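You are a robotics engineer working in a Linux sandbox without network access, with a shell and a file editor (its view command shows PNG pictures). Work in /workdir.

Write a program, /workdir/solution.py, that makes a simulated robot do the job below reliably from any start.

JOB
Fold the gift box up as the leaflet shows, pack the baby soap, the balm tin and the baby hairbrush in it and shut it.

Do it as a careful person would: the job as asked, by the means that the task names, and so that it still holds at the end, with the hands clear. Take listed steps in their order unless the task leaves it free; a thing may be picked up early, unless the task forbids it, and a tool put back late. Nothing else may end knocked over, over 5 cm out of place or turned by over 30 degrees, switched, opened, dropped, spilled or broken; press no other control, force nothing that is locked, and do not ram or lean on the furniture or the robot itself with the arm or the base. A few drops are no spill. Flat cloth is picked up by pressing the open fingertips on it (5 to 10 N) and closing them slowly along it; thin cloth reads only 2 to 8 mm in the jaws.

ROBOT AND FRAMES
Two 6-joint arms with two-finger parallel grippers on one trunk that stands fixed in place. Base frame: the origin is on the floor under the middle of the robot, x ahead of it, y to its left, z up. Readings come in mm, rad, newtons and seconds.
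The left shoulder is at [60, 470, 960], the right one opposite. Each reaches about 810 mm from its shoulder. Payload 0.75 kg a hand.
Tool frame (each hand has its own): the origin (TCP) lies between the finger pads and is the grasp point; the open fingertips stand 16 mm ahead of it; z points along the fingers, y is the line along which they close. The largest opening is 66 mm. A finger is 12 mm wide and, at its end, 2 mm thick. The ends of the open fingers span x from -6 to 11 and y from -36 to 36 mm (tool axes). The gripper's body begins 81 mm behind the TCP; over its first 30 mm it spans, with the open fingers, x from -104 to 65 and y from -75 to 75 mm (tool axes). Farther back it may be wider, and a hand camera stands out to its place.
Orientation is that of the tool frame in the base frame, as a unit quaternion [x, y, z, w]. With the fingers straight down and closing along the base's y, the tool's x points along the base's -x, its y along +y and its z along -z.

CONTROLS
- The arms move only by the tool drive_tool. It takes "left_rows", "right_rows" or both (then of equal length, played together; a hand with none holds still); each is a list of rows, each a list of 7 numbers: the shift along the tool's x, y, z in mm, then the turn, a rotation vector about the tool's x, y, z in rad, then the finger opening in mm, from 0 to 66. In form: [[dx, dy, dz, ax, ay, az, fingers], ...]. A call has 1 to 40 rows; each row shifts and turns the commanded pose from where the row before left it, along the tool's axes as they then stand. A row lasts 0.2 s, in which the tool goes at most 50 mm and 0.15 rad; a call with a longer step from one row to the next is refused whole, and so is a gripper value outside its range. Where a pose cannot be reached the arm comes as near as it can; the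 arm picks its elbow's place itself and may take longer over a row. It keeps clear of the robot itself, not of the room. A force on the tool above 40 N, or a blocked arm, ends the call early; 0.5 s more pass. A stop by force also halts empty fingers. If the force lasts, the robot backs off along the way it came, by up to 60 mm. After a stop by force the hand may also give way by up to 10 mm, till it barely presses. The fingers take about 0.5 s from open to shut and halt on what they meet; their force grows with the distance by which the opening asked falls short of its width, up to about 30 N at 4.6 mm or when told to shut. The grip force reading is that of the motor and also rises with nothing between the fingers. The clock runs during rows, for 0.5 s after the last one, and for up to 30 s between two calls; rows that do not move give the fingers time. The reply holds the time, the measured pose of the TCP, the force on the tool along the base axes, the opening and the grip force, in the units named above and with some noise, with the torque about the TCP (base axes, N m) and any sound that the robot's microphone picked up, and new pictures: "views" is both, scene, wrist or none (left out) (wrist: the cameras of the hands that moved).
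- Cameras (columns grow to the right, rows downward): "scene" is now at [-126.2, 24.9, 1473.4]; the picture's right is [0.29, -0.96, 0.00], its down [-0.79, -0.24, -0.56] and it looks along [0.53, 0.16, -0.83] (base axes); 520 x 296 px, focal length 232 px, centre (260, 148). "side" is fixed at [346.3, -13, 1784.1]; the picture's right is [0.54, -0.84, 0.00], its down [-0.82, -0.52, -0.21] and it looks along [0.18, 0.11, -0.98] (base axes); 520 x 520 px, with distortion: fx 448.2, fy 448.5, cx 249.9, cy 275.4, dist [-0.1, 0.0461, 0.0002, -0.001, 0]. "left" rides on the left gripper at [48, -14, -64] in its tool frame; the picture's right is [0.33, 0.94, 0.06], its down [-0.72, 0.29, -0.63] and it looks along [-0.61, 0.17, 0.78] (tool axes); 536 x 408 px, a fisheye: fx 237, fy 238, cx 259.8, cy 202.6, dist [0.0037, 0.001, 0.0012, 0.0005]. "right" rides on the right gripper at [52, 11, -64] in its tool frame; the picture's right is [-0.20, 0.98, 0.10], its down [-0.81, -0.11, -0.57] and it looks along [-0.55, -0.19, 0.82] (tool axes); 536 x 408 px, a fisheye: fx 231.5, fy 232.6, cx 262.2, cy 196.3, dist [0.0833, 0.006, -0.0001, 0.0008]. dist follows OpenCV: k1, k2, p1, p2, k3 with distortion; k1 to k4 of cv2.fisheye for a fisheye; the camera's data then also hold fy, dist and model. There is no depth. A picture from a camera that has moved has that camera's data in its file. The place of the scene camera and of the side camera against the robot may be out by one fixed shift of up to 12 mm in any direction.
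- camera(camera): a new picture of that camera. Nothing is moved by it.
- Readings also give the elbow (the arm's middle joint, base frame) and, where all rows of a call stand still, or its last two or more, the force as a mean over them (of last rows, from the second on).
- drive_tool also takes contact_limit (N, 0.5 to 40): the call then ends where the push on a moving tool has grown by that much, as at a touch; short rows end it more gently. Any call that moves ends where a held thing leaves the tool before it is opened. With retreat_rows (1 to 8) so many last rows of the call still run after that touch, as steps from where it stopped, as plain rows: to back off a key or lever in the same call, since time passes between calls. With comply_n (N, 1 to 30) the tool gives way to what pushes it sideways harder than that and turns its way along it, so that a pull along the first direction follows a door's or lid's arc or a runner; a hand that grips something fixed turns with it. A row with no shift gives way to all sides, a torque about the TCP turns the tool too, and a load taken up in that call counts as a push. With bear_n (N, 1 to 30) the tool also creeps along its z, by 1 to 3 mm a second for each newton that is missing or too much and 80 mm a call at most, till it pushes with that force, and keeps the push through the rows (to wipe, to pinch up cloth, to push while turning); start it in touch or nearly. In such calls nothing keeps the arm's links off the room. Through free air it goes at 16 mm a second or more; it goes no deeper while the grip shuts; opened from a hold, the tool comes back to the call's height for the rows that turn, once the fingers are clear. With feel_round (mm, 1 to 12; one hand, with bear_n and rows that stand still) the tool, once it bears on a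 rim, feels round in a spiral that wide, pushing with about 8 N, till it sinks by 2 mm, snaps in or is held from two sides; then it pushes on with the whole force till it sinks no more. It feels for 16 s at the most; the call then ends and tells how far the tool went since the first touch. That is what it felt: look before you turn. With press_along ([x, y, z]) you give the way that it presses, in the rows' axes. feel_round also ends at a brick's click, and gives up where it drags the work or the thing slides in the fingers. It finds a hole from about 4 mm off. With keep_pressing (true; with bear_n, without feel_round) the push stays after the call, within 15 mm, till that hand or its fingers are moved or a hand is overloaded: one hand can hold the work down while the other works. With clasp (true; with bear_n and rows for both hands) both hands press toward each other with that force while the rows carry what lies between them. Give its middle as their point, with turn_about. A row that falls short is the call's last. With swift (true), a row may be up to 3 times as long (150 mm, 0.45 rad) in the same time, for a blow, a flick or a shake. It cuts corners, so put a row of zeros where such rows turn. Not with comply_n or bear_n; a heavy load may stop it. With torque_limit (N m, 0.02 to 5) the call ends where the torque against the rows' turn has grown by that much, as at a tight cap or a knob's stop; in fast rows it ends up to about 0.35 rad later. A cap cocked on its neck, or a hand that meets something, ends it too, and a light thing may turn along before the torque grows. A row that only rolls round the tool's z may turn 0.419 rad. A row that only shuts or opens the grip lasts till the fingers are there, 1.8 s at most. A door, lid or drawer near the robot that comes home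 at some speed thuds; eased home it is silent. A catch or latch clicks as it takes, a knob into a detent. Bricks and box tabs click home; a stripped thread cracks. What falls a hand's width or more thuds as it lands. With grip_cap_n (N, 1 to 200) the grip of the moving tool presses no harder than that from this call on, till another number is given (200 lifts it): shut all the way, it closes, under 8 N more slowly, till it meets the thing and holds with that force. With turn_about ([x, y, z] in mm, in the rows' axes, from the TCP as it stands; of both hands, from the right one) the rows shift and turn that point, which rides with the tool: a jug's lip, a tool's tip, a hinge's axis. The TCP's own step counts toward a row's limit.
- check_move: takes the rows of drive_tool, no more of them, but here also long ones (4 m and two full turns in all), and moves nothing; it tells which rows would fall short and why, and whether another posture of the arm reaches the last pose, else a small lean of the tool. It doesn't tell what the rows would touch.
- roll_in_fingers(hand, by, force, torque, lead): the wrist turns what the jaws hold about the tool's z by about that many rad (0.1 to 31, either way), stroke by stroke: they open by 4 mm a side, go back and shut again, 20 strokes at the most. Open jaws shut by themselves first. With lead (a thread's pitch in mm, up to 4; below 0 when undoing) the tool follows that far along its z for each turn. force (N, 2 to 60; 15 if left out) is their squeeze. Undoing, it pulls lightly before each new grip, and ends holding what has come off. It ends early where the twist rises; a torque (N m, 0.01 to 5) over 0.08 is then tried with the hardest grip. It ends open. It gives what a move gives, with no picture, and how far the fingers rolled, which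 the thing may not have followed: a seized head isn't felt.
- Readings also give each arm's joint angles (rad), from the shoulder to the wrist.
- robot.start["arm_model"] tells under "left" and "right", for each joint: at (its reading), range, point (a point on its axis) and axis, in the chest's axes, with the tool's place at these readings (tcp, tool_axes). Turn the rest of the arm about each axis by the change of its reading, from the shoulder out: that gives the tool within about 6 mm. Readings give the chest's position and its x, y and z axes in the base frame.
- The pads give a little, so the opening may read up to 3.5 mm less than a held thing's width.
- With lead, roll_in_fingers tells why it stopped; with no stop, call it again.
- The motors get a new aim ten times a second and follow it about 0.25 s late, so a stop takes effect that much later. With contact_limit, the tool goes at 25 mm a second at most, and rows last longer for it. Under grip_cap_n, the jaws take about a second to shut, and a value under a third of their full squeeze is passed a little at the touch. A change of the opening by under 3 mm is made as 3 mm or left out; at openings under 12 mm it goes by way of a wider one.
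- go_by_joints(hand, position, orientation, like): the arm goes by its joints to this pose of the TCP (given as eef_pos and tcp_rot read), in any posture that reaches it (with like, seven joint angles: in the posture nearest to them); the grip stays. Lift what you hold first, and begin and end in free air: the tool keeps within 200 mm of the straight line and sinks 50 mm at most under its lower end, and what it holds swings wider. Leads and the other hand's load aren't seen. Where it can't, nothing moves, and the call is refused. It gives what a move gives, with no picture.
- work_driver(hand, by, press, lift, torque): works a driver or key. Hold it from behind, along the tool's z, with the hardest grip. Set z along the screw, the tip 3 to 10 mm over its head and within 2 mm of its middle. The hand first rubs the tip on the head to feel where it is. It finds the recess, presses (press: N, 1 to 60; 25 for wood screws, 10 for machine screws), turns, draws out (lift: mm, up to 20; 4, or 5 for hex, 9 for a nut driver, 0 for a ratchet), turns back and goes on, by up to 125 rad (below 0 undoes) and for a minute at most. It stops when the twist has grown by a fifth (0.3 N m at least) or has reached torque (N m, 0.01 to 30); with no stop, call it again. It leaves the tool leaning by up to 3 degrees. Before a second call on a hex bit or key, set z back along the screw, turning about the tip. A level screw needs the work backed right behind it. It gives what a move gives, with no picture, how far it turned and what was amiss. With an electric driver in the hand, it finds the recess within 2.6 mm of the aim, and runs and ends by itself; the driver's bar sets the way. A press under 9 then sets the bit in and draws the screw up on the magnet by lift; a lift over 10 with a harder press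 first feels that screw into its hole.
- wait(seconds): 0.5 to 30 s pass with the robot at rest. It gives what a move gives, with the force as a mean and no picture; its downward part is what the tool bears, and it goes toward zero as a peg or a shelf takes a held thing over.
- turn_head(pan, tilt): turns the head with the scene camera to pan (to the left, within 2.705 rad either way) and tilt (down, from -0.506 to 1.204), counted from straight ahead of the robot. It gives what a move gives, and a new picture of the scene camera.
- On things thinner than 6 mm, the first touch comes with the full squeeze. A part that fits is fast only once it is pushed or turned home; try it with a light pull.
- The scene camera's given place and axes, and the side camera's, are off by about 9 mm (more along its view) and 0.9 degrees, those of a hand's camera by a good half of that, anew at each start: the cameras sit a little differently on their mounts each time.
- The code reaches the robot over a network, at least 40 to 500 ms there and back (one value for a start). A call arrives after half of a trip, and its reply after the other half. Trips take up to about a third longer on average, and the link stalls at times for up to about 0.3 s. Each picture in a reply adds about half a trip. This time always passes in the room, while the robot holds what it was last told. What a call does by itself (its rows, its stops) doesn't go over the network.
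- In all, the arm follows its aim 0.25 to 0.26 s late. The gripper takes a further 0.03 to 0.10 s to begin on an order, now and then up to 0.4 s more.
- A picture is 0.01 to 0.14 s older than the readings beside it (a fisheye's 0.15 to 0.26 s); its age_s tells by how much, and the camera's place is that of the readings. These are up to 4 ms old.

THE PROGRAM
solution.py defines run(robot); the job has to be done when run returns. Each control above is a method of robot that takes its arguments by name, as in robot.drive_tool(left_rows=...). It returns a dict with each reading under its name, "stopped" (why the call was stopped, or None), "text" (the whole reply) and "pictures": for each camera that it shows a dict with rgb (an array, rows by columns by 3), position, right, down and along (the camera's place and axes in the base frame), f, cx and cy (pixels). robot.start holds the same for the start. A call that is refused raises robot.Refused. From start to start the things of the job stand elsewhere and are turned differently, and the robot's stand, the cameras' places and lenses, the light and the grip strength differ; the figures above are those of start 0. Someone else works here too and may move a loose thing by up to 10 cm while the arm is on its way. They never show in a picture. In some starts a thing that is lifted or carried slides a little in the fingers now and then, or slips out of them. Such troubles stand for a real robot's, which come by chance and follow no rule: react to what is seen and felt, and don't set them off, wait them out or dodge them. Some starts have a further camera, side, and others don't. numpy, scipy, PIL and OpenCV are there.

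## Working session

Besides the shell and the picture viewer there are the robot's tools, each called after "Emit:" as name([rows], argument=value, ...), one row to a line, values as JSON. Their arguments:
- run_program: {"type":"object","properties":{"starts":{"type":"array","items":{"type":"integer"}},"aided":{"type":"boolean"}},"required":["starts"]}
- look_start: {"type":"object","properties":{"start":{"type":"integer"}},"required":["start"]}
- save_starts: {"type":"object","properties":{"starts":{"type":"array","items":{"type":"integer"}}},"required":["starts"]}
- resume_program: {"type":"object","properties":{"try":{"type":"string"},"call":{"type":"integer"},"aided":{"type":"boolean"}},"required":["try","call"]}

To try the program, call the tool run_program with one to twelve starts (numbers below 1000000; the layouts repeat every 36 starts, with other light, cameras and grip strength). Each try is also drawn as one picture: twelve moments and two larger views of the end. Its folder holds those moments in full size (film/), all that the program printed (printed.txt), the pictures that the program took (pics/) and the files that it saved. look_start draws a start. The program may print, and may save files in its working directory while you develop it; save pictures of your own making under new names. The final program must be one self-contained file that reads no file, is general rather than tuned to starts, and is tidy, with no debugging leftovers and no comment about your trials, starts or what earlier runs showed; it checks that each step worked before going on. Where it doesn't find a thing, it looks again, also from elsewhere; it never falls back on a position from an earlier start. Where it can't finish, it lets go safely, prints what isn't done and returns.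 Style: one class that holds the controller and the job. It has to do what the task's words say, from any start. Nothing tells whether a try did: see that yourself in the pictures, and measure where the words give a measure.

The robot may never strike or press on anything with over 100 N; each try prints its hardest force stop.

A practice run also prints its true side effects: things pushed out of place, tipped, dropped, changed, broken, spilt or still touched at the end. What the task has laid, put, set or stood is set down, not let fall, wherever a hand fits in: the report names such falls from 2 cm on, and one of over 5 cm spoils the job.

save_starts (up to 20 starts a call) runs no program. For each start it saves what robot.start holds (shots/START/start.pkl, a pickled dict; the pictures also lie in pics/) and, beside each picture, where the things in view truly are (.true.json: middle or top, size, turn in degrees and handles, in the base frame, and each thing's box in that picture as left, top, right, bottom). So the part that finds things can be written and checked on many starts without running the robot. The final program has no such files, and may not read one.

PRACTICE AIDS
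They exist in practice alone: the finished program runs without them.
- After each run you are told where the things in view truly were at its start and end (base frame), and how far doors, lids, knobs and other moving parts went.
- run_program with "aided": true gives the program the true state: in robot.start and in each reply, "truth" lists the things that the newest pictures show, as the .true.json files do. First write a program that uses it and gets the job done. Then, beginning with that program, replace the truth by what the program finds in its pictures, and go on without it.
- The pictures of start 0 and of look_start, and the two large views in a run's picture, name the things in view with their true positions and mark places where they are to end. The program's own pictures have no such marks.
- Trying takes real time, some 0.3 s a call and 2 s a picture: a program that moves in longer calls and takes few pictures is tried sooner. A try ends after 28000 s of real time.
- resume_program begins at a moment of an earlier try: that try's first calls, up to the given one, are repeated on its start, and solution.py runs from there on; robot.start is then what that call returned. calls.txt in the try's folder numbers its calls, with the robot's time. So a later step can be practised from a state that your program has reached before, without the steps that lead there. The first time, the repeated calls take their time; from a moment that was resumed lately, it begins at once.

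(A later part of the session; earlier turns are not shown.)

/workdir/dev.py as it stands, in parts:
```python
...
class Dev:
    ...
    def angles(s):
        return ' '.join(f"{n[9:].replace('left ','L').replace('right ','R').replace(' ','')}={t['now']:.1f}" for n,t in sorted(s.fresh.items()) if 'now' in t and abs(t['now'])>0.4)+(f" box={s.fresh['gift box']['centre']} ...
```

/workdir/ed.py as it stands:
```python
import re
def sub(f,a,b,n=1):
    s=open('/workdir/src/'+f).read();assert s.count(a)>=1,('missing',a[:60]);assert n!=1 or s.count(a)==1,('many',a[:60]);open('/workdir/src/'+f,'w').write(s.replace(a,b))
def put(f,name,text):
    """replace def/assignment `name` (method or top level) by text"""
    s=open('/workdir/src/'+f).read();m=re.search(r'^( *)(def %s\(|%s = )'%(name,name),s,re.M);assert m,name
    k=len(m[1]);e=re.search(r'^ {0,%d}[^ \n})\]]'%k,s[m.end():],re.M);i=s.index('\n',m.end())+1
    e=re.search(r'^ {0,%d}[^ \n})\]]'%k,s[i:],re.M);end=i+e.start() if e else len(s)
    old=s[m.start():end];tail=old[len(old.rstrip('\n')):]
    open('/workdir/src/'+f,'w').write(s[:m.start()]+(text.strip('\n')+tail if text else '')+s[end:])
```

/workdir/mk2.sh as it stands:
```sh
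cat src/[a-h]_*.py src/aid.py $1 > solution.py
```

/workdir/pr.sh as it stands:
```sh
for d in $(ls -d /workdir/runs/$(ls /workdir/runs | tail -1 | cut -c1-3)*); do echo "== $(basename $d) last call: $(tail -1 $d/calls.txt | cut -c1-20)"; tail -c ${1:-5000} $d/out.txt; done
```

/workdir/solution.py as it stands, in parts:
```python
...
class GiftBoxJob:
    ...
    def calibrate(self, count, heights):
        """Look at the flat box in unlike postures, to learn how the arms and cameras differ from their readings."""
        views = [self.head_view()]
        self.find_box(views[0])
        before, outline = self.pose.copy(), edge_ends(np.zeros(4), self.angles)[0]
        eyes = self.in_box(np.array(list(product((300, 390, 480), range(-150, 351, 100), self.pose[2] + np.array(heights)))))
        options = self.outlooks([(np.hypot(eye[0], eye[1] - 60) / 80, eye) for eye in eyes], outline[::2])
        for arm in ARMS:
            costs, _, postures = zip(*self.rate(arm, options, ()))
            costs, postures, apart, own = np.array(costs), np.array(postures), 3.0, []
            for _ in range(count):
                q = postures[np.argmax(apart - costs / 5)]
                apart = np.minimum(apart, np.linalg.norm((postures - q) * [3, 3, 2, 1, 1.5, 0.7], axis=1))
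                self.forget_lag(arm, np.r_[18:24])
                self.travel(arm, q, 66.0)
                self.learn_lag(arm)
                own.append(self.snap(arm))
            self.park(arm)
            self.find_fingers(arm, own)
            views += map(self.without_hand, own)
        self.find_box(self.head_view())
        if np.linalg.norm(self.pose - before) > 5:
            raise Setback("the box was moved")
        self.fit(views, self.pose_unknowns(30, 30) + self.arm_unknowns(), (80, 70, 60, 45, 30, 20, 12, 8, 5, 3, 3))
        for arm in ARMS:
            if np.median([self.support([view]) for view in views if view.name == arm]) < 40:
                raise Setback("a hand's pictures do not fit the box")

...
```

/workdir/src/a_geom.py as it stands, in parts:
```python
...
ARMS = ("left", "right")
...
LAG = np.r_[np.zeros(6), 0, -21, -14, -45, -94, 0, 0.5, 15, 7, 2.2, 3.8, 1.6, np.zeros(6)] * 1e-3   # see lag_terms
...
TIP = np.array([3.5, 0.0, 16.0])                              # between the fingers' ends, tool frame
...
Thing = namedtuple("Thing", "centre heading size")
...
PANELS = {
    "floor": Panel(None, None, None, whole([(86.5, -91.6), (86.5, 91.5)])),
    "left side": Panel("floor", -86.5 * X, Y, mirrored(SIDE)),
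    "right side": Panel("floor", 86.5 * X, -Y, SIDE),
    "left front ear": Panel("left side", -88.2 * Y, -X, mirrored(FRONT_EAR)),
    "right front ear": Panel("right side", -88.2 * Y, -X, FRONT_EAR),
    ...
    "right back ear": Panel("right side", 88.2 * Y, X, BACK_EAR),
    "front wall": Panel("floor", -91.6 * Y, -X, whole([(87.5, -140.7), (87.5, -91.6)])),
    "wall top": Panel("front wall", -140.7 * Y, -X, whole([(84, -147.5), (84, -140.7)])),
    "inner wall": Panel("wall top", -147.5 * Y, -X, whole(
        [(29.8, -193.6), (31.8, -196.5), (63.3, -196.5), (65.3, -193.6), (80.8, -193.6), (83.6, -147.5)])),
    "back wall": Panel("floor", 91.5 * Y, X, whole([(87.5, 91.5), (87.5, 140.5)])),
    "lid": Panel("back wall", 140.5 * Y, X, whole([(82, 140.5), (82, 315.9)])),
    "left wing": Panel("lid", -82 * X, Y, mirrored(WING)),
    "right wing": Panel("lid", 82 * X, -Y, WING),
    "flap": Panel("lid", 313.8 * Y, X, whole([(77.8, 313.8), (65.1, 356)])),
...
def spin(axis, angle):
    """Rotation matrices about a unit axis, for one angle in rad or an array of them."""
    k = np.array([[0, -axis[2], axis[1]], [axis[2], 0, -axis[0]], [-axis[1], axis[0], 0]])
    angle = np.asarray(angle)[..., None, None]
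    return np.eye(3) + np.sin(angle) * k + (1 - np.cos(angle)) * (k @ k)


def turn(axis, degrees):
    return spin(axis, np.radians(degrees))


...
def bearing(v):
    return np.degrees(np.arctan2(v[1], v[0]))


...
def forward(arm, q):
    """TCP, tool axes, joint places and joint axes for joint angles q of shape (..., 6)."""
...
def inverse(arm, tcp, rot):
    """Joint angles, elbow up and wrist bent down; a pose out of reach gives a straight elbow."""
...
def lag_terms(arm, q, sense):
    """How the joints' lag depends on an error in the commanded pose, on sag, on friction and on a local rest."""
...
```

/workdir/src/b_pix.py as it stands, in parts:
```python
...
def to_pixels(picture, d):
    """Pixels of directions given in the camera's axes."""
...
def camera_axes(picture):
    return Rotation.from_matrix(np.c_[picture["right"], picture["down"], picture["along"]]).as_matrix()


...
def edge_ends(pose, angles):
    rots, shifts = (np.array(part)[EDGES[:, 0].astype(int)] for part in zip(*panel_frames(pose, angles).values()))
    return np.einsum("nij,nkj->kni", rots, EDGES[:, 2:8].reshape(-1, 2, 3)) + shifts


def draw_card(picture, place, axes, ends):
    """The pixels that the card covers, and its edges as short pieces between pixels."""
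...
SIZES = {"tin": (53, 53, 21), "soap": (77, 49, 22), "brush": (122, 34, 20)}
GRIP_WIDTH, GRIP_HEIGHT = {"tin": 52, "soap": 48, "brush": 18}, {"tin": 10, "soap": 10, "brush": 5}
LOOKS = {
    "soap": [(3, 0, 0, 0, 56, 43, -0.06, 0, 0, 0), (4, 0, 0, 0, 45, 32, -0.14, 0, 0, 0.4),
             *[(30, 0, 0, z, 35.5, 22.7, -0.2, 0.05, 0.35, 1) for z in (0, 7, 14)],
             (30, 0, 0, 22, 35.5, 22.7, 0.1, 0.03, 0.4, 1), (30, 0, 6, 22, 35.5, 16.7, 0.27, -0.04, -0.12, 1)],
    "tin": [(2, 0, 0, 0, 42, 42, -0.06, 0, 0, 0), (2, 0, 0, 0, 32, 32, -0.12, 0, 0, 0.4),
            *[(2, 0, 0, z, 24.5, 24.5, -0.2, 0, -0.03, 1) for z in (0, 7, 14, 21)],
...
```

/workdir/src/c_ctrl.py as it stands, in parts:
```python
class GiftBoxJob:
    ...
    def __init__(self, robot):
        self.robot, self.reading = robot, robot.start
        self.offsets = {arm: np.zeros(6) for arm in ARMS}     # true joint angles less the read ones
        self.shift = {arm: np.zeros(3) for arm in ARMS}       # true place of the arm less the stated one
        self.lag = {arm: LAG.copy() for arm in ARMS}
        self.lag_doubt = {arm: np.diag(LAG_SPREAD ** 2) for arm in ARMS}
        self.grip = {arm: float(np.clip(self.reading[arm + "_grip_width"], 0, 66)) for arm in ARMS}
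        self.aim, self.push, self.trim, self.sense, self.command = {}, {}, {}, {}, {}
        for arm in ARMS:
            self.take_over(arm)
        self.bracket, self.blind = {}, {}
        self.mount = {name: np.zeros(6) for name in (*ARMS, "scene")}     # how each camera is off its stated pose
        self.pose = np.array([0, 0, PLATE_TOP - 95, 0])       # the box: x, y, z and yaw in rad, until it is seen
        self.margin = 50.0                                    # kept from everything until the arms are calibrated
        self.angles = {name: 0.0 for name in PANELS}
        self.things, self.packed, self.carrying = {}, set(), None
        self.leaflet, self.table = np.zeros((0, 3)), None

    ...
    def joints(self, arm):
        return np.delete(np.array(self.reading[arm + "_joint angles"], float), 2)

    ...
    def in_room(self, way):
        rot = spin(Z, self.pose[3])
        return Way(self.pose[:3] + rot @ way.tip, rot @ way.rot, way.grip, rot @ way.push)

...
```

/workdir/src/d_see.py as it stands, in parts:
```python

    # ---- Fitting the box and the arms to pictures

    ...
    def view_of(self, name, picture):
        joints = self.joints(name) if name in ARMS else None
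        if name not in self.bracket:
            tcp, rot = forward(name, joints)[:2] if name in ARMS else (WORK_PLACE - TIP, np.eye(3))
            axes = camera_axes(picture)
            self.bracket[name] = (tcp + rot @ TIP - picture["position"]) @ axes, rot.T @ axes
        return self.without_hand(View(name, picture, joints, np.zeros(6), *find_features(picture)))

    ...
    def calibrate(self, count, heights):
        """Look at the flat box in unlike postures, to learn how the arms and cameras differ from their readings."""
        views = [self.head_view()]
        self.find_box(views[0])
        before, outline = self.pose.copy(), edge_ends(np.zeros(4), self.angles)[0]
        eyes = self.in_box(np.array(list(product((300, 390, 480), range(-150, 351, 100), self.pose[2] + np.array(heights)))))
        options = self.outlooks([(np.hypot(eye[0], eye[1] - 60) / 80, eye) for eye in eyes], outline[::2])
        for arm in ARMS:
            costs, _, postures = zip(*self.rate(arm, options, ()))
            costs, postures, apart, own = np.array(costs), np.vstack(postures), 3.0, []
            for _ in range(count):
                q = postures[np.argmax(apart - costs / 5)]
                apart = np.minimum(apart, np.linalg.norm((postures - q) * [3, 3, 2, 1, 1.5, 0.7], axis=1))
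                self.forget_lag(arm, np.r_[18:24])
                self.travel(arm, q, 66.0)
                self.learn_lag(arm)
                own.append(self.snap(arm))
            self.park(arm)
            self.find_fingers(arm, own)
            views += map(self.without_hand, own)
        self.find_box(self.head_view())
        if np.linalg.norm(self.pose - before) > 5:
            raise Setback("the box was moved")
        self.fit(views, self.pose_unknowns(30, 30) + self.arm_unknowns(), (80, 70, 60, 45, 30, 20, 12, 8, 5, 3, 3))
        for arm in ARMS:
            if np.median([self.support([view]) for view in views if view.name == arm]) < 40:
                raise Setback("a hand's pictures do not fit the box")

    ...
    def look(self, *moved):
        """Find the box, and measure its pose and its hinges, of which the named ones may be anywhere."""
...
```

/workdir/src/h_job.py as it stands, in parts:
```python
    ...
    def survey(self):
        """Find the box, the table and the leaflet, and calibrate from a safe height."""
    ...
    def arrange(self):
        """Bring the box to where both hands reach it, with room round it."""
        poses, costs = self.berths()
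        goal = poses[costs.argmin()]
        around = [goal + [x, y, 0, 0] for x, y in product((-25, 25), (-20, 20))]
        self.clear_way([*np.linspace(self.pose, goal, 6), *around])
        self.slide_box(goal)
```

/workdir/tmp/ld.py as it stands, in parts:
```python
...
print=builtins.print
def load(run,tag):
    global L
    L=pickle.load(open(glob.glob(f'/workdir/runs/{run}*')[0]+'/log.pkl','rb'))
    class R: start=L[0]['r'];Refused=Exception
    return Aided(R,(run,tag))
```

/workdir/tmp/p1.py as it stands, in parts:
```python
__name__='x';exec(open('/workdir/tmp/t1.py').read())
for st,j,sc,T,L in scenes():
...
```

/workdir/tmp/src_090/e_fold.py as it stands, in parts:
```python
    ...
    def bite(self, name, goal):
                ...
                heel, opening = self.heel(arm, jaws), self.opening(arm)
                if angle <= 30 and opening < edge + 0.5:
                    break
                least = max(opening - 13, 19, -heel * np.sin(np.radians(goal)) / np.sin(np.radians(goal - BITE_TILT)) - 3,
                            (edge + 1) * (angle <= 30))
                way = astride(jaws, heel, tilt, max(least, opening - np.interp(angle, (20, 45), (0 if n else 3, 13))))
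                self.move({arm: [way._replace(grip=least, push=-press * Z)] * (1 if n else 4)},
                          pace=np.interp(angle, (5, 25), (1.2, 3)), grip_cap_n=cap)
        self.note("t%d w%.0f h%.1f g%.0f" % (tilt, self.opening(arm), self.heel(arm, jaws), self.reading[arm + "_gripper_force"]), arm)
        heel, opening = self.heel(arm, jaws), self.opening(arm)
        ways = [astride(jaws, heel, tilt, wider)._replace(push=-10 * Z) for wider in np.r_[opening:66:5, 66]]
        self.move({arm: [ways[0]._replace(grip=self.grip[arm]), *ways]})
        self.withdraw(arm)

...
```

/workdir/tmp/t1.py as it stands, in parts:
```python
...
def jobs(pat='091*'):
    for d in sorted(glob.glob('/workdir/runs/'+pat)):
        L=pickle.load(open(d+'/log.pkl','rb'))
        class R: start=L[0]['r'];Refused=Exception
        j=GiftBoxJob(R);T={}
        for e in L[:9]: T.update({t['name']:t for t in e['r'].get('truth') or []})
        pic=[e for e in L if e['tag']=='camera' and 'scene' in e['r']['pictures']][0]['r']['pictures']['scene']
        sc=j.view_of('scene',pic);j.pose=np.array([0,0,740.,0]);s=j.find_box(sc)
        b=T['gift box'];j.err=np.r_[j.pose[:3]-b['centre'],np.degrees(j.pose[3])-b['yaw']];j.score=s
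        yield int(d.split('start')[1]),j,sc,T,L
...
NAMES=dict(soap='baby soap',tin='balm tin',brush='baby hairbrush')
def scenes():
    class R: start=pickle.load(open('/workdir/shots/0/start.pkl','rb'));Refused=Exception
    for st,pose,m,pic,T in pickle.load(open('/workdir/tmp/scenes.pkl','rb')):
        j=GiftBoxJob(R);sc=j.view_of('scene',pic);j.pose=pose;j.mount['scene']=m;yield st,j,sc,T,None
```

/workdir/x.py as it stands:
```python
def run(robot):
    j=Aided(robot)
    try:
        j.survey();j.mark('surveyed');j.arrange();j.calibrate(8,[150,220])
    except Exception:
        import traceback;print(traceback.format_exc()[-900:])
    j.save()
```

```bash
cd /workdir && cat tmp/ld.py && cat > tmp/mock.py <<'E'
__name__='x';exec(open('/workdir/tmp/t1.py').read())
import sys
class Mock:
    class Refused(Exception): pass
    def __init__(s,st):
        _,j,sc,T,_=[x for x in scenes() if x[0]==st][0];j.find_table(sc);j.find_leaflet(sc)
        s.table,s.leaflet,s.pose,s.angles=j.table,j.leaflet,j.pose.copy(),dict(j.angles)
        s.things={n:Thing(np.array(T[NAMES[n]]['centre']),T[NAMES[n]]['yaw'],np.array(SIZES[n])) for n in SIZES if NAMES[n] in T}
        d=pickle.load(open('/workdir/shots/0/start.pkl','rb'));s.q={a:np.delete(d[a+'_joint angles'],2) for a in ARMS};s.w={a:66. for a in ARMS};s.held={};s.n=0;s.t=0
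        s.cam={n:dict(d['pictures'][n]) for n in (*ARMS,'scene')};s.br={};s.head=(.3,.98)
        for a in ARMS:
            p,R=forward(a,s.q[a])[:2];s.br[a]=((s.cam[a]['position']-p)@R,R.T@camera_axes(s.cam[a]))
        s.cmd={a:forward(a,s.q[a]+lag_terms(a,s.q[a],np.zeros(6))@LAG)[:2] for a in ARMS};s.start=s.read()
    def read(s):
        s.n+=1;r=dict(stopped=None,text='heard: click, click',clock=s.t,pictures={})
        for a in ARMS: r.update({a+'_joint angles':np.insert(s.q[a],2,0),a+'_grip_width':s.w[a],a+'_force':np.array([0,0,25.]),a+'_gripper_force':9})
        return r
    def wait(s,seconds): s.t+=seconds;return s.read()
    def turn_head(s,pan,tilt): s.head=pan,tilt;return s.read()
    def drive_tool(s,**k):
        for a in ARMS:
            for row in k.get(a+'_rows',[]):
                p,R=s.cmd[a];s.cmd[a]=p+R@row[:3],R@Rotation.from_rotvec(row[3:6]).as_matrix()
            if a+'_rows' in k:
                q=inverse(a,*s.cmd[a]);s.q[a]=q-lag_terms(a,q,np.zeros(6))@LAG;s.w[a]=row[6];p,R=forward(a,s.q[a])[:2];p=p+R@TIP
                if a in s.held:
                    n,c,h=s.held[a];s.things[n]=s.things[n]._replace(centre=p+R@c,heading=bearing(R@h))
                    if row[6]>GRIP_WIDTH[n]: del s.held[a]
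                for n,t in s.things.items():
                    if row[6]<1 and np.linalg.norm(t.centre-p)<22: s.held[a]=n,(t.centre-p)@R,turn(Z,t.heading)[:,0]@R;s.w[a]=GRIP_WIDTH[n]-3
        s.t+=.7+.2*max(len(k.get(a+'_rows',[])) for a in ARMS);return s.read()
    def camera(s,camera):
        c=dict(s.cam[camera])
        if camera in ARMS:
            p,R=forward(camera,s.q[camera])[:2];pl,ax=p+R@s.br[camera][0],R@s.br[camera][1]
        else: pl,ax=np.array([-115,11,1480.]),spin(Z,s.head[0])@spin(Y,s.head[1])@np.c_[-Y,-Z,X]
        c.update(position=pl,right=ax[:,0],down=ax[:,1],along=ax[:,2]);im=np.zeros_like(c['rgb']);im[:]=(160,155,150)
        im[draw_card(c,pl,ax,edge_ends(s.pose,s.angles))[0]>0]=(20,75,70)
        def poly(P,col): cv2.fillConvexPoly(im,cv2.convexHull(np.int32(16*to_pixels(c,(P-pl)@ax))),[float(x) for x in col],shift=4)
        a=np.linspace(0,6.28,40)
        for n,t in s.things.items():
            for pw,x,y,z,l,w,li,pk,ye,_ in LOOKS[n][2:]:
                P=np.c_[x+l*np.sign(np.cos(a))*abs(np.cos(a))**(2/pw),y+w*np.sign(np.sin(a))*abs(np.sin(a))**(2/pw),0*a+z-t.size[2]/2]@turn(Z,t.heading).T+t.centre
                if ((P-pl)@ax)[:,2].min()>0: poly(P,np.array([175,170,165])*np.exp(li+np.array([pk/2+ye/3,-pk/2+ye/3,-2*ye/3]))-15)
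        if camera in ARMS:
            for sd in (1,-1): poly(np.array([(x+sl*b,sd*(s.w[camera]/2+y+fl*b),16-b) for (x,sl),(y,fl),b in product(((-1.3,-.349),(8.4,.209)),((0,.08),(1.56,.416)),(0,50))])@R.T+p,(15,15,15))
        c['rgb']=im;s.n+=1
        T=[dict(name='gift box',centre=s.pose[:3].copy(),yaw=np.degrees(s.pose[3]))]+[dict(name='gift box '+n,now=a) for n,a in s.angles.items() if n!='floor']+[dict(name=NAMES[n],centre=t.centre,yaw=t.heading) for n,t in s.things.items()]
        return dict(stopped=None,text='',pictures={camera:c},truth=T)
class Dry(Aided):
    cheat=True
    def __init__(s,m): super().__init__(m);Dry.m=m
    def mark(s,tag): pass
    def state(s): return None
    def snap(s,n):
        v=super().snap(n);s.robot.log[-1]=dict(r={});return v
    def find_table(s,v): s.table=s.m.table
    def find_leaflet(s,v): s.leaflet=s.m.leaflet
    def plan_slide(s,gap):
        r=super().plan_slide(gap);w=list(r.values());a,b=[np.array([s.in_room(x[k]).tip for x in w]) for k in(1,-1)]
        d=np.radians(bearing(b[1]-b[0])-bearing(a[1]-a[0])) if len(w)>1 else 0
        s.m.pose=np.r_[b.mean(0)+spin(Z,d)@(s.m.pose[:3]-a.mean(0)),s.m.pose[3]+d];return r
    def bite(s,n,goal):
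        super().bite(n,goal);A=s.m.angles;A[n]=min(A[n]+32,.6*goal-2)
    def fold_ear(s,n): super().fold_ear(n);s.m.angles[n]=90;s.m.angles[PANELS[n].parent]=84
    def true_side(s,n): super().true_side(n);s.m.angles[n]=91
    def raise_front(s): super().raise_front();s.m.angles['front wall']=50
    def roll_front(s): super().roll_front();s.m.angles.update({'front wall':90,'wall top':78,'inner wall':101})
    def press_front(s,*a): r=super().press_front(*a);s.m.angles.update({'front wall':89,'wall top':90,'inner wall':89});return r
    def raise_lid(s): super().raise_lid();s.m.angles['back wall']=25
    def shut_lid(s): super().shut_lid();s.m.angles.update({'back wall':88,'lid':93,'flap':86,'left wing':90,'right wing':90})
E
python3 - <<'E'
from ed import *
sub('d_see.py',"np.array(costs), np.array(postures), 3.0","np.array(costs), np.vstack(postures), 3.0")
E
cat > tmp/m1.py <<'E'
exec(open('/workdir/tmp/mock.py').read())
for st in map(int,sys.argv[1:]):
    m=Mock(st);j=Dry(m);j.survey();j.arrange();j.calibrate(8,[150,220]);j.look('left side');print(m.n,m.t)
E
export OMP_NUM_THREADS=1; time python3 tmp/m1.py 6
```

```text
import sys,pickle,glob
exec(open('/workdir/solution.py').read())
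print=builtins.print
def load(run,tag):
    global L
    L=pickle.load(open(glob.glob(f'/workdir/runs/{run}*')[0]+'/log.pkl','rb'))
    class R: start=L[0]['r'];Refused=Exception
    return Aided(R,(run,tag))
   ! 1 heard: click, clickTraceback (most recent call last):
  File "/workdir/tmp/m1.py", line 3, in <module>
    m=Mock(st);j=Dry(m);j.survey();j.arrange();j.calibrate(8,[150,220]);j.look('left side');print(m.n,m.t)
                        ~~~~~~~~^^
  File "<string>", line 1496, in survey
  File "<string>", line 1550, in calibrate
  File "<string>", line 955, in calibrate
  File "<string>", line 738, in travel
  File "<string>", line 718, in route
  File "<string>", line 94, in rotvec
  File "scipy/spatial/transform/_rotation.pyx", line 1128, in scipy.spatial.transform._rotation.Rotation.from_matrix
ValueError: Expected `matrix` to have shape (3, 3) or (N, 3, 3), got (10, 3, 1, 3)

real	0m1.937s
user	0m1.632s
sys	0m0.242s
```

```bash
cd /workdir && sed -i "s/text='heard: click, click',clock/text=s.sound,clock/; s/    class Refused(Exception): pass/    class Refused(Exception): pass\n    sound=''/; s/def press_front(s,\*a): r=super().press_front(\*a);/def press_front(s,*a): s.m.sound='heard: click, click';r=super().press_front(*a);s.m.sound='';/" tmp/mock.py && sed -i "s/^print=builtins.print/print=builtins.print/" tmp/ld.py && sh mk2.sh x.py && export OMP_NUM_THREADS=1; time python3 tmp/m1.py 6 2>&1 | tail -30
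```

```text
34 cal 438,75,750,-24 err -2,-1,4 -0.0,-0.0,-0.0,0.1,0.2,-0.1 -0,-1,-0 0.0,-0.0,-0.0,-0.0,0.1,-0.0 -1,1,0 cpu 3
39 see tin 456,-187,-2 0.78 err 0,2,-39
48 laid tin 390,-370,0
54 see soap 306,-124,122 0.82 err 0,2,0
63 laid soap 490,-370,180
69 see brush 613,-52,308 0.64 err -0,2,1
78 laid brush 410,-450,0
83 slide from 438,75,750,-24 gap 22,-115,0,24 l(0,280)129 r(0,-170)159
151 cal 459,-38,747,-0 err -3,1,1 0.1,0.2,-0.1,-0.0,0.1,0.1 -1,-1,0 0.1,0.2,-0.1,0.1,0.1,0.2 -1,1,-0 cpu 23
160 look ls=-0
161 296.9999999999999
real	0m23.828s
user	0m23.378s
sys	0m0.464s
```

Emit:
run_program(starts=[6,3], aided=true)

```text
start 6: the program ran to its end; ended at 105 s after 49 calls; force stops 0; side effects: none; picture: runs/093_start6/film.png
truly, at the start (base frame, mm): gift box middle [440.0, 76.0, 746.0], turned -24.0 degrees; baby soap middle [308.0, -125.0, 756.0], turned 122.0 degrees; gift box inside top [441.0, 77.0, 747.0], turned -24.0 degrees; balm tin middle [457.0, -188.0, 755.0], turned 37.0 degrees; baby hairbrush middle [615.0, -53.0, 754.0], turned -53.0 degrees; gift box left side middle [339.0, 122.0, 746.0], turned to 0.0 degrees (shut 90.0, open 0.0); gift box left back ear middle [386.0, 227.0, 746.0], turned to 0.0 degrees (shut 90.0, open 0.0); gift box left front ear middle [290.0, 15.0, 746.0], turned to -0.0 degrees (shut 90.0, open 0.0); gift box inner wall middle [369.0, -80.0, 746.0], turned to 0.0 degrees (shut 90.0, open 0.0); gift box wall top middle [380.0, -55.0, 746.0], turned to -0.0 degrees (shut 90.0, open 0.0); gift box back wall middle [488.0, 182.0, 746.0], turned to -0.0 degrees (shut 90.0, open 0.0); gift box front wall middle [392.0, -30.0, 746.0], turned to -0.0 degrees (shut 90.0, open 0.0); gift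 box right front ear middle [493.0, -77.0, 746.0], turned to -0.0 degrees (shut 90.0, open 0.0); gift box left lid wing middle [443.0, 328.0, 746.0], turned to 0.0 degrees (shut 90.0, open 0.0); gift box right side middle [541.0, 30.0, 746.0], turned to 0.0 degrees (shut 90.0, open 0.0); gift box lid middle [533.0, 283.0, 746.0], turned to 0.0 degrees (shut 90.0, open 0.0)
truly, at the end (base frame, mm): gift box middle [440.0, 76.0, 746.0], turned -24.0 degrees; baby soap middle [308.0, -125.0, 756.0], turned 122.0 degrees; gift box inside top [441.0, 77.0, 747.0], turned -24.0 degrees; balm tin middle [521.0, -211.0, 755.0], turned 36.0 degrees; baby hairbrush middle [615.0, -53.0, 754.0], turned -53.0 degrees; gift box inner wall middle [369.0, -80.0, 746.0], turned to 0.0 degrees (shut 90.0, open 0.0); gift box right front ear middle [493.0, -77.0, 746.0], turned to -0.0 degrees (shut 90.0, open 0.0); gift box wall top middle [380.0, -55.0, 746.0], turned to -0.0 degrees (shut 90.0, open 0.0); gift box front wall middle [392.0, -30.0, 746.0], turned to -0.0 degrees (shut 90.0, open 0.0); gift box left lid wing middle [443.0, 328.0, 746.0], turned to 0.0 degrees (shut 90.0, open 0.0); gift box left front ear middle [290.0, 15.0, 746.0], turned to -0.0 degrees (shut 90.0, open 0.0); gift box left back ear middle [386.0, 227.0, 746.0], turned to 0.0 degrees (shut 90.0, open 0.0); gift box right side middle [541.0, 30.0, 746.0], turned to 0.0 degrees (shut 90.0, open 0.0)
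truly, parts that move: gift box left side turns from 90 (shut) to 0 (open) degrees: 0 at the start, 0 to 0 on the way, 0 at the end; gift box left back ear turns from 90 (shut) to 0 (open) degrees: 0 at the start, 0 to 0 on the way, 0 at the end; gift box left front ear turns from 90 (shut) to 0 (open) degrees: -0 at the start, -0 to -0 on the way, -0 at the end; gift box inner wall turns from 90 (shut) to 0 (open) degrees: 0 at the start, 0 to 0 on the way, 0 at the end; gift box wall top turns from 90 (shut) to 0 (open) degrees: -0 at the start, -0 to -0 on the way, -0 at the end; gift box back wall turns from 90 (shut) to 0 (open) degrees: -0 at the start, -0 to -0 on the way, -0 at the end; gift box front wall turns from 90 (shut) to 0 (open) degrees: -0 at the start, -0 to -0 on the way, -0 at the end; gift box right front ear turns from 90 (shut) to 0 (open) degrees: -0 at the start, -0 to -0 on the way, -0 at the end

start 3: the program ran to its end; ended at 330 s after 139 calls; force stops 0; side effects: none; picture: runs/093_start3/film.png
truly, at the start (base frame, mm): gift box middle [487.0, 36.0, 740.0], turned -6.0 degrees; baby soap middle [311.0, -304.0, 749.0], turned -60.0 degrees; gift box inside top [487.0, 37.0, 741.0], turned -6.0 degrees; balm tin middle [305.0, -159.0, 749.0], turned -95.0 degrees; baby hairbrush middle [569.0, -261.0, 748.0], turned -168.0 degrees; gift box left side middle [376.0, 47.0, 740.0], turned to 0.0 degrees (shut 90.0, open 0.0); gift box left front ear middle [365.0, -70.0, 740.0], turned to -0.0 degrees (shut 90.0, open 0.0); gift box left back ear middle [388.0, 162.0, 740.0], turned to 0.0 degrees (shut 90.0, open 0.0); gift box front wall middle [475.0, -80.0, 740.0], turned to -0.0 degrees (shut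 90.0, open 0.0); gift box wall top middle [472.0, -108.0, 740.0], turned to -0.0 degrees (shut 90.0, open 0.0); gift box back wall middle [498.0, 151.0, 740.0], turned to -0.0 degrees (shut 90.0, open 0.0); gift box inner wall middle [470.0, -135.0, 740.0], turned to 0.0 degrees (shut 90.0, open 0.0); gift box right side middle [597.0, 24.0, 740.0], turned to 0.0 degrees (shut 90.0, open 0.0); gift box left lid wing middle [409.0, 275.0, 740.0], turned to 0.0 degrees (shut 90.0, open 0.0); gift box right front ear middle [585.0, -92.0, 740.0], turned to -0.0 degrees (shut 90.0, open 0.0); gift box lid middle [510.0, 262.0, 740.0], turned to 0.0 degrees (shut 90.0, open 0.0)
truly, at the end (base frame, mm): gift box middle [405.0, -17.0, 740.0], turned -14.0 degrees; baby soap middle [311.0, -304.0, 749.0], turned -60.0 degrees; gift box inside top [405.0, -15.0, 742.0], turned -14.0 degrees; balm tin middle [409.0, -353.0, 749.0], turned 139.0 degrees; baby hairbrush middle [569.0, -261.0, 748.0], turned -168.0 degrees; gift box left lid wing middle [364.0, 232.0, 740.0], turned to 0.1 degrees (shut 90.0, open 0.0); gift box lid flap middle [487.0, 307.0, 740.0], turned to 0.1 degrees (shut 90.0, open 0.0); gift box inner wall middle [362.0, -183.0, 740.0], turned to 0.1 degrees (shut 90.0, open 0.0); gift box wall top middle [369.0, -156.0, 740.0], turned to -0.1 degrees (shut 90.0, open 0.0)
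truly, parts that move: gift box left side turns from 90 (shut) to 0 (open) degrees: 0 at the start, 0 to 0 on the way, 0 at the end; gift box left front ear turns from 90 (shut) to 0 (open) degrees: -0 at the start, -0 to -0 on the way, 0 at the end; gift box left back ear turns from 90 (shut) to 0 (open) degrees: 0 at the start, 0 to 0 on the way, 0 at the end; gift box front wall turns from 90 (shut) to 0 (open) degrees: -0 at the start, -0 to -0 on the way, 0 at the end; gift box wall top turns from 90 (shut) to 0 (open) degrees: -0 at the start, -0.1 to -0 on the way, -0.1 at the end; gift box back wall turns from 90 (shut) to 0 (open) degrees: -0 at the start, -0 to -0 on the way, -0 at the end; gift box inner wall turns from 90 (shut) to 0 (open) degrees: 0 at the start, 0 to 0.1 on the way, 0.1 at the end; gift box right side turns from 90 (shut) to 0 (open) degrees: 0 at the start, 0 to 0 on the way, 0 at the end
```

```bash
cd /workdir && sh pr.sh
```

```text
== 093_start3 last call: 139 329.9 s camera
35 cal 487,33,738,-6 err 0,-3,-2 1.0,-0.0,0.4,-3.1,0.8,-3.5 4,-2,1 0.1,-0.3,0.4,-1.1,1.2,-0.6 5,1,-1 cpu 3
40 see tin 305,-160,-4 0.60 err -0,2,91
49 laid tin 410,-350,225
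54 slide from 487,33,738,-6 gap -87,-53,0,-9 l(0,280)75 r(0,-170)123
69 slide from 412,-17,738,-14 gap -12,-3,0,-1 l(0,280)7 r(0,-170)16
139 cal 404,-19,738,-14 err -1,-2,-2 0.8,0.2,0.4,-2.9,0.9,-3.5 4,-3,2 0.2,-0.3,0.4,-1.4,1.2,-0.4 3,2,-2 cpu 31
end 139 cpu 31
== 093_start6 last call: 49 105.3 s drive_too
34 cal 441,79,743,-24 err 1,3,-3 -0.1,0.3,-0.1,-0.8,-1.5,-3.7 -6,2,-0 0.4,-0.2,-0.1,0.7,0.8,1.8 8,-1,-1 cpu 3
39 see tin 460,-184,0 0.65 err 2,1,-37
Traceback (most recent call last):
  File "solution.py", line 1573, in run
    j.survey();j.mark('surveyed');j.arrange();j.calibrate(8,[150,220])
                                  ~~~~~~~~~^^
  File "solution.py", line 1506, in arrange
    self.clear_way([*np.linspace(self.pose, goal, 6), *around])
    ~~~~~~~~~~~~~~^^^^^^^^^^^^^^^^^^^^^^^^^^^^^^^^^^^^^^^^^^^^^
  File "solution.py", line 1483, in clear_way
    self.carry(name, self.places_aside(name, poses))
    ~~~~~~~~~~^^^^^^^^^^^^^^^^^^^^^^^^^^^^^^^^^^^^^^
  File "solution.py", line 1564, in carry
    super().carry(name,places);t=s.things[name];print(s.n(),'laid',name,I([*t.centre[:2],t.heading]));s.mark('laid')
    ~~~~~~~~~~~~~^^^^^^^^^^^^^
  File "solution.py", line 1449, in carry
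    raise Setback(f"the {name} has slipped out")
<run_path>.Setback: the tin has slipped out

end 49 cpu 6
```

```bash
cd /workdir && cat > tmp/lg.py <<'E'
import pickle,glob,sys
L=pickle.load(open(glob.glob(f'/workdir/runs/{sys.argv[1]}*')[0]+'/log.pkl','rb'))
I=lambda a,f='%.0f':','.join(f%x for x in a)
for i in range(int(sys.argv[2]),min(len(L),int(sys.argv[3])+1)):
    r=L[i]['r']
    if 'clock' in r: print(i,L[i]['tag'][:5],r['clock'],*[f"{a[0]}({I(r[a+'_eef_pos'])}) F({I(r[a+'_force'])}) w{r[a+'_grip_width']} g{r[a+'_gripper_force']}" for a in sys.argv[4:] or ('left','right')],r['stopped'] or '')
E
python3 tmp/lg.py 093_start6 38 49 right;python3 tmp/lg.py 093_start3 41 49 right
```

```text
38 wait 84.0 r(469,-144,863) F(-4,-3,-0) w66.0 g0.0 
40 drive 89.2 r(457,-190,802) F(4,2,-2) w66.0 g0.2 
41 drive 90.6 r(459,-190,787) F(1,1,1) w66.0 g0.1 
42 drive 92.3 r(459,-190,760) F(-1,-1,4) w65.8 g0.0 
43 drive 94.7 r(460,-190,760) F(-0,-0,9) w45.0 g3.6 
44 drive 96.8 r(460,-190,800) F(2,1,-0) w18.3 g0.0 
45 drive 99.1 r(386,-378,799) F(2,-0,-2) w0.0 g26.0 
46 drive 100.5 r(385,-376,796) F(-2,-1,1) w0.0 g26.0 
47 drive 101.9 r(388,-374,800) F(0,1,-1) w0.0 g26.0 
48 drive 103.3 r(387,-374,798) F(-1,-0,-0) w0.0 g25.8 
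49 drive 105.3 r(387,-374,760) F(-5,-2,22) w0.0 g25.5 
41 drive 86.1 r(304,-157,805) F(-2,-1,0) w66.0 g0.1 
42 drive 87.4 r(304,-160,783) F(-1,0,1) w66.0 g0.0 
43 drive 89.0 r(304,-160,755) F(-1,-2,6) w65.7 g0.1 
44 drive 91.3 r(305,-160,755) F(-1,-1,11) w49.6 g6.3 
45 drive 93.0 r(305,-160,794) F(1,1,-2) w49.3 g5.6 
46 drive 100.1 r(407,-345,795) F(2,2,-2) w48.0 g6.5 
47 drive 101.9 r(406,-350,755) F(-3,-2,10) w47.7 g5.9 
48 drive 103.6 r(405,-355,755) F(-7,-4,14) w62.6 g0.0 
49 drive 105.7 r(404,-357,835) F(1,0,-2) w63.9 g0.1 
```

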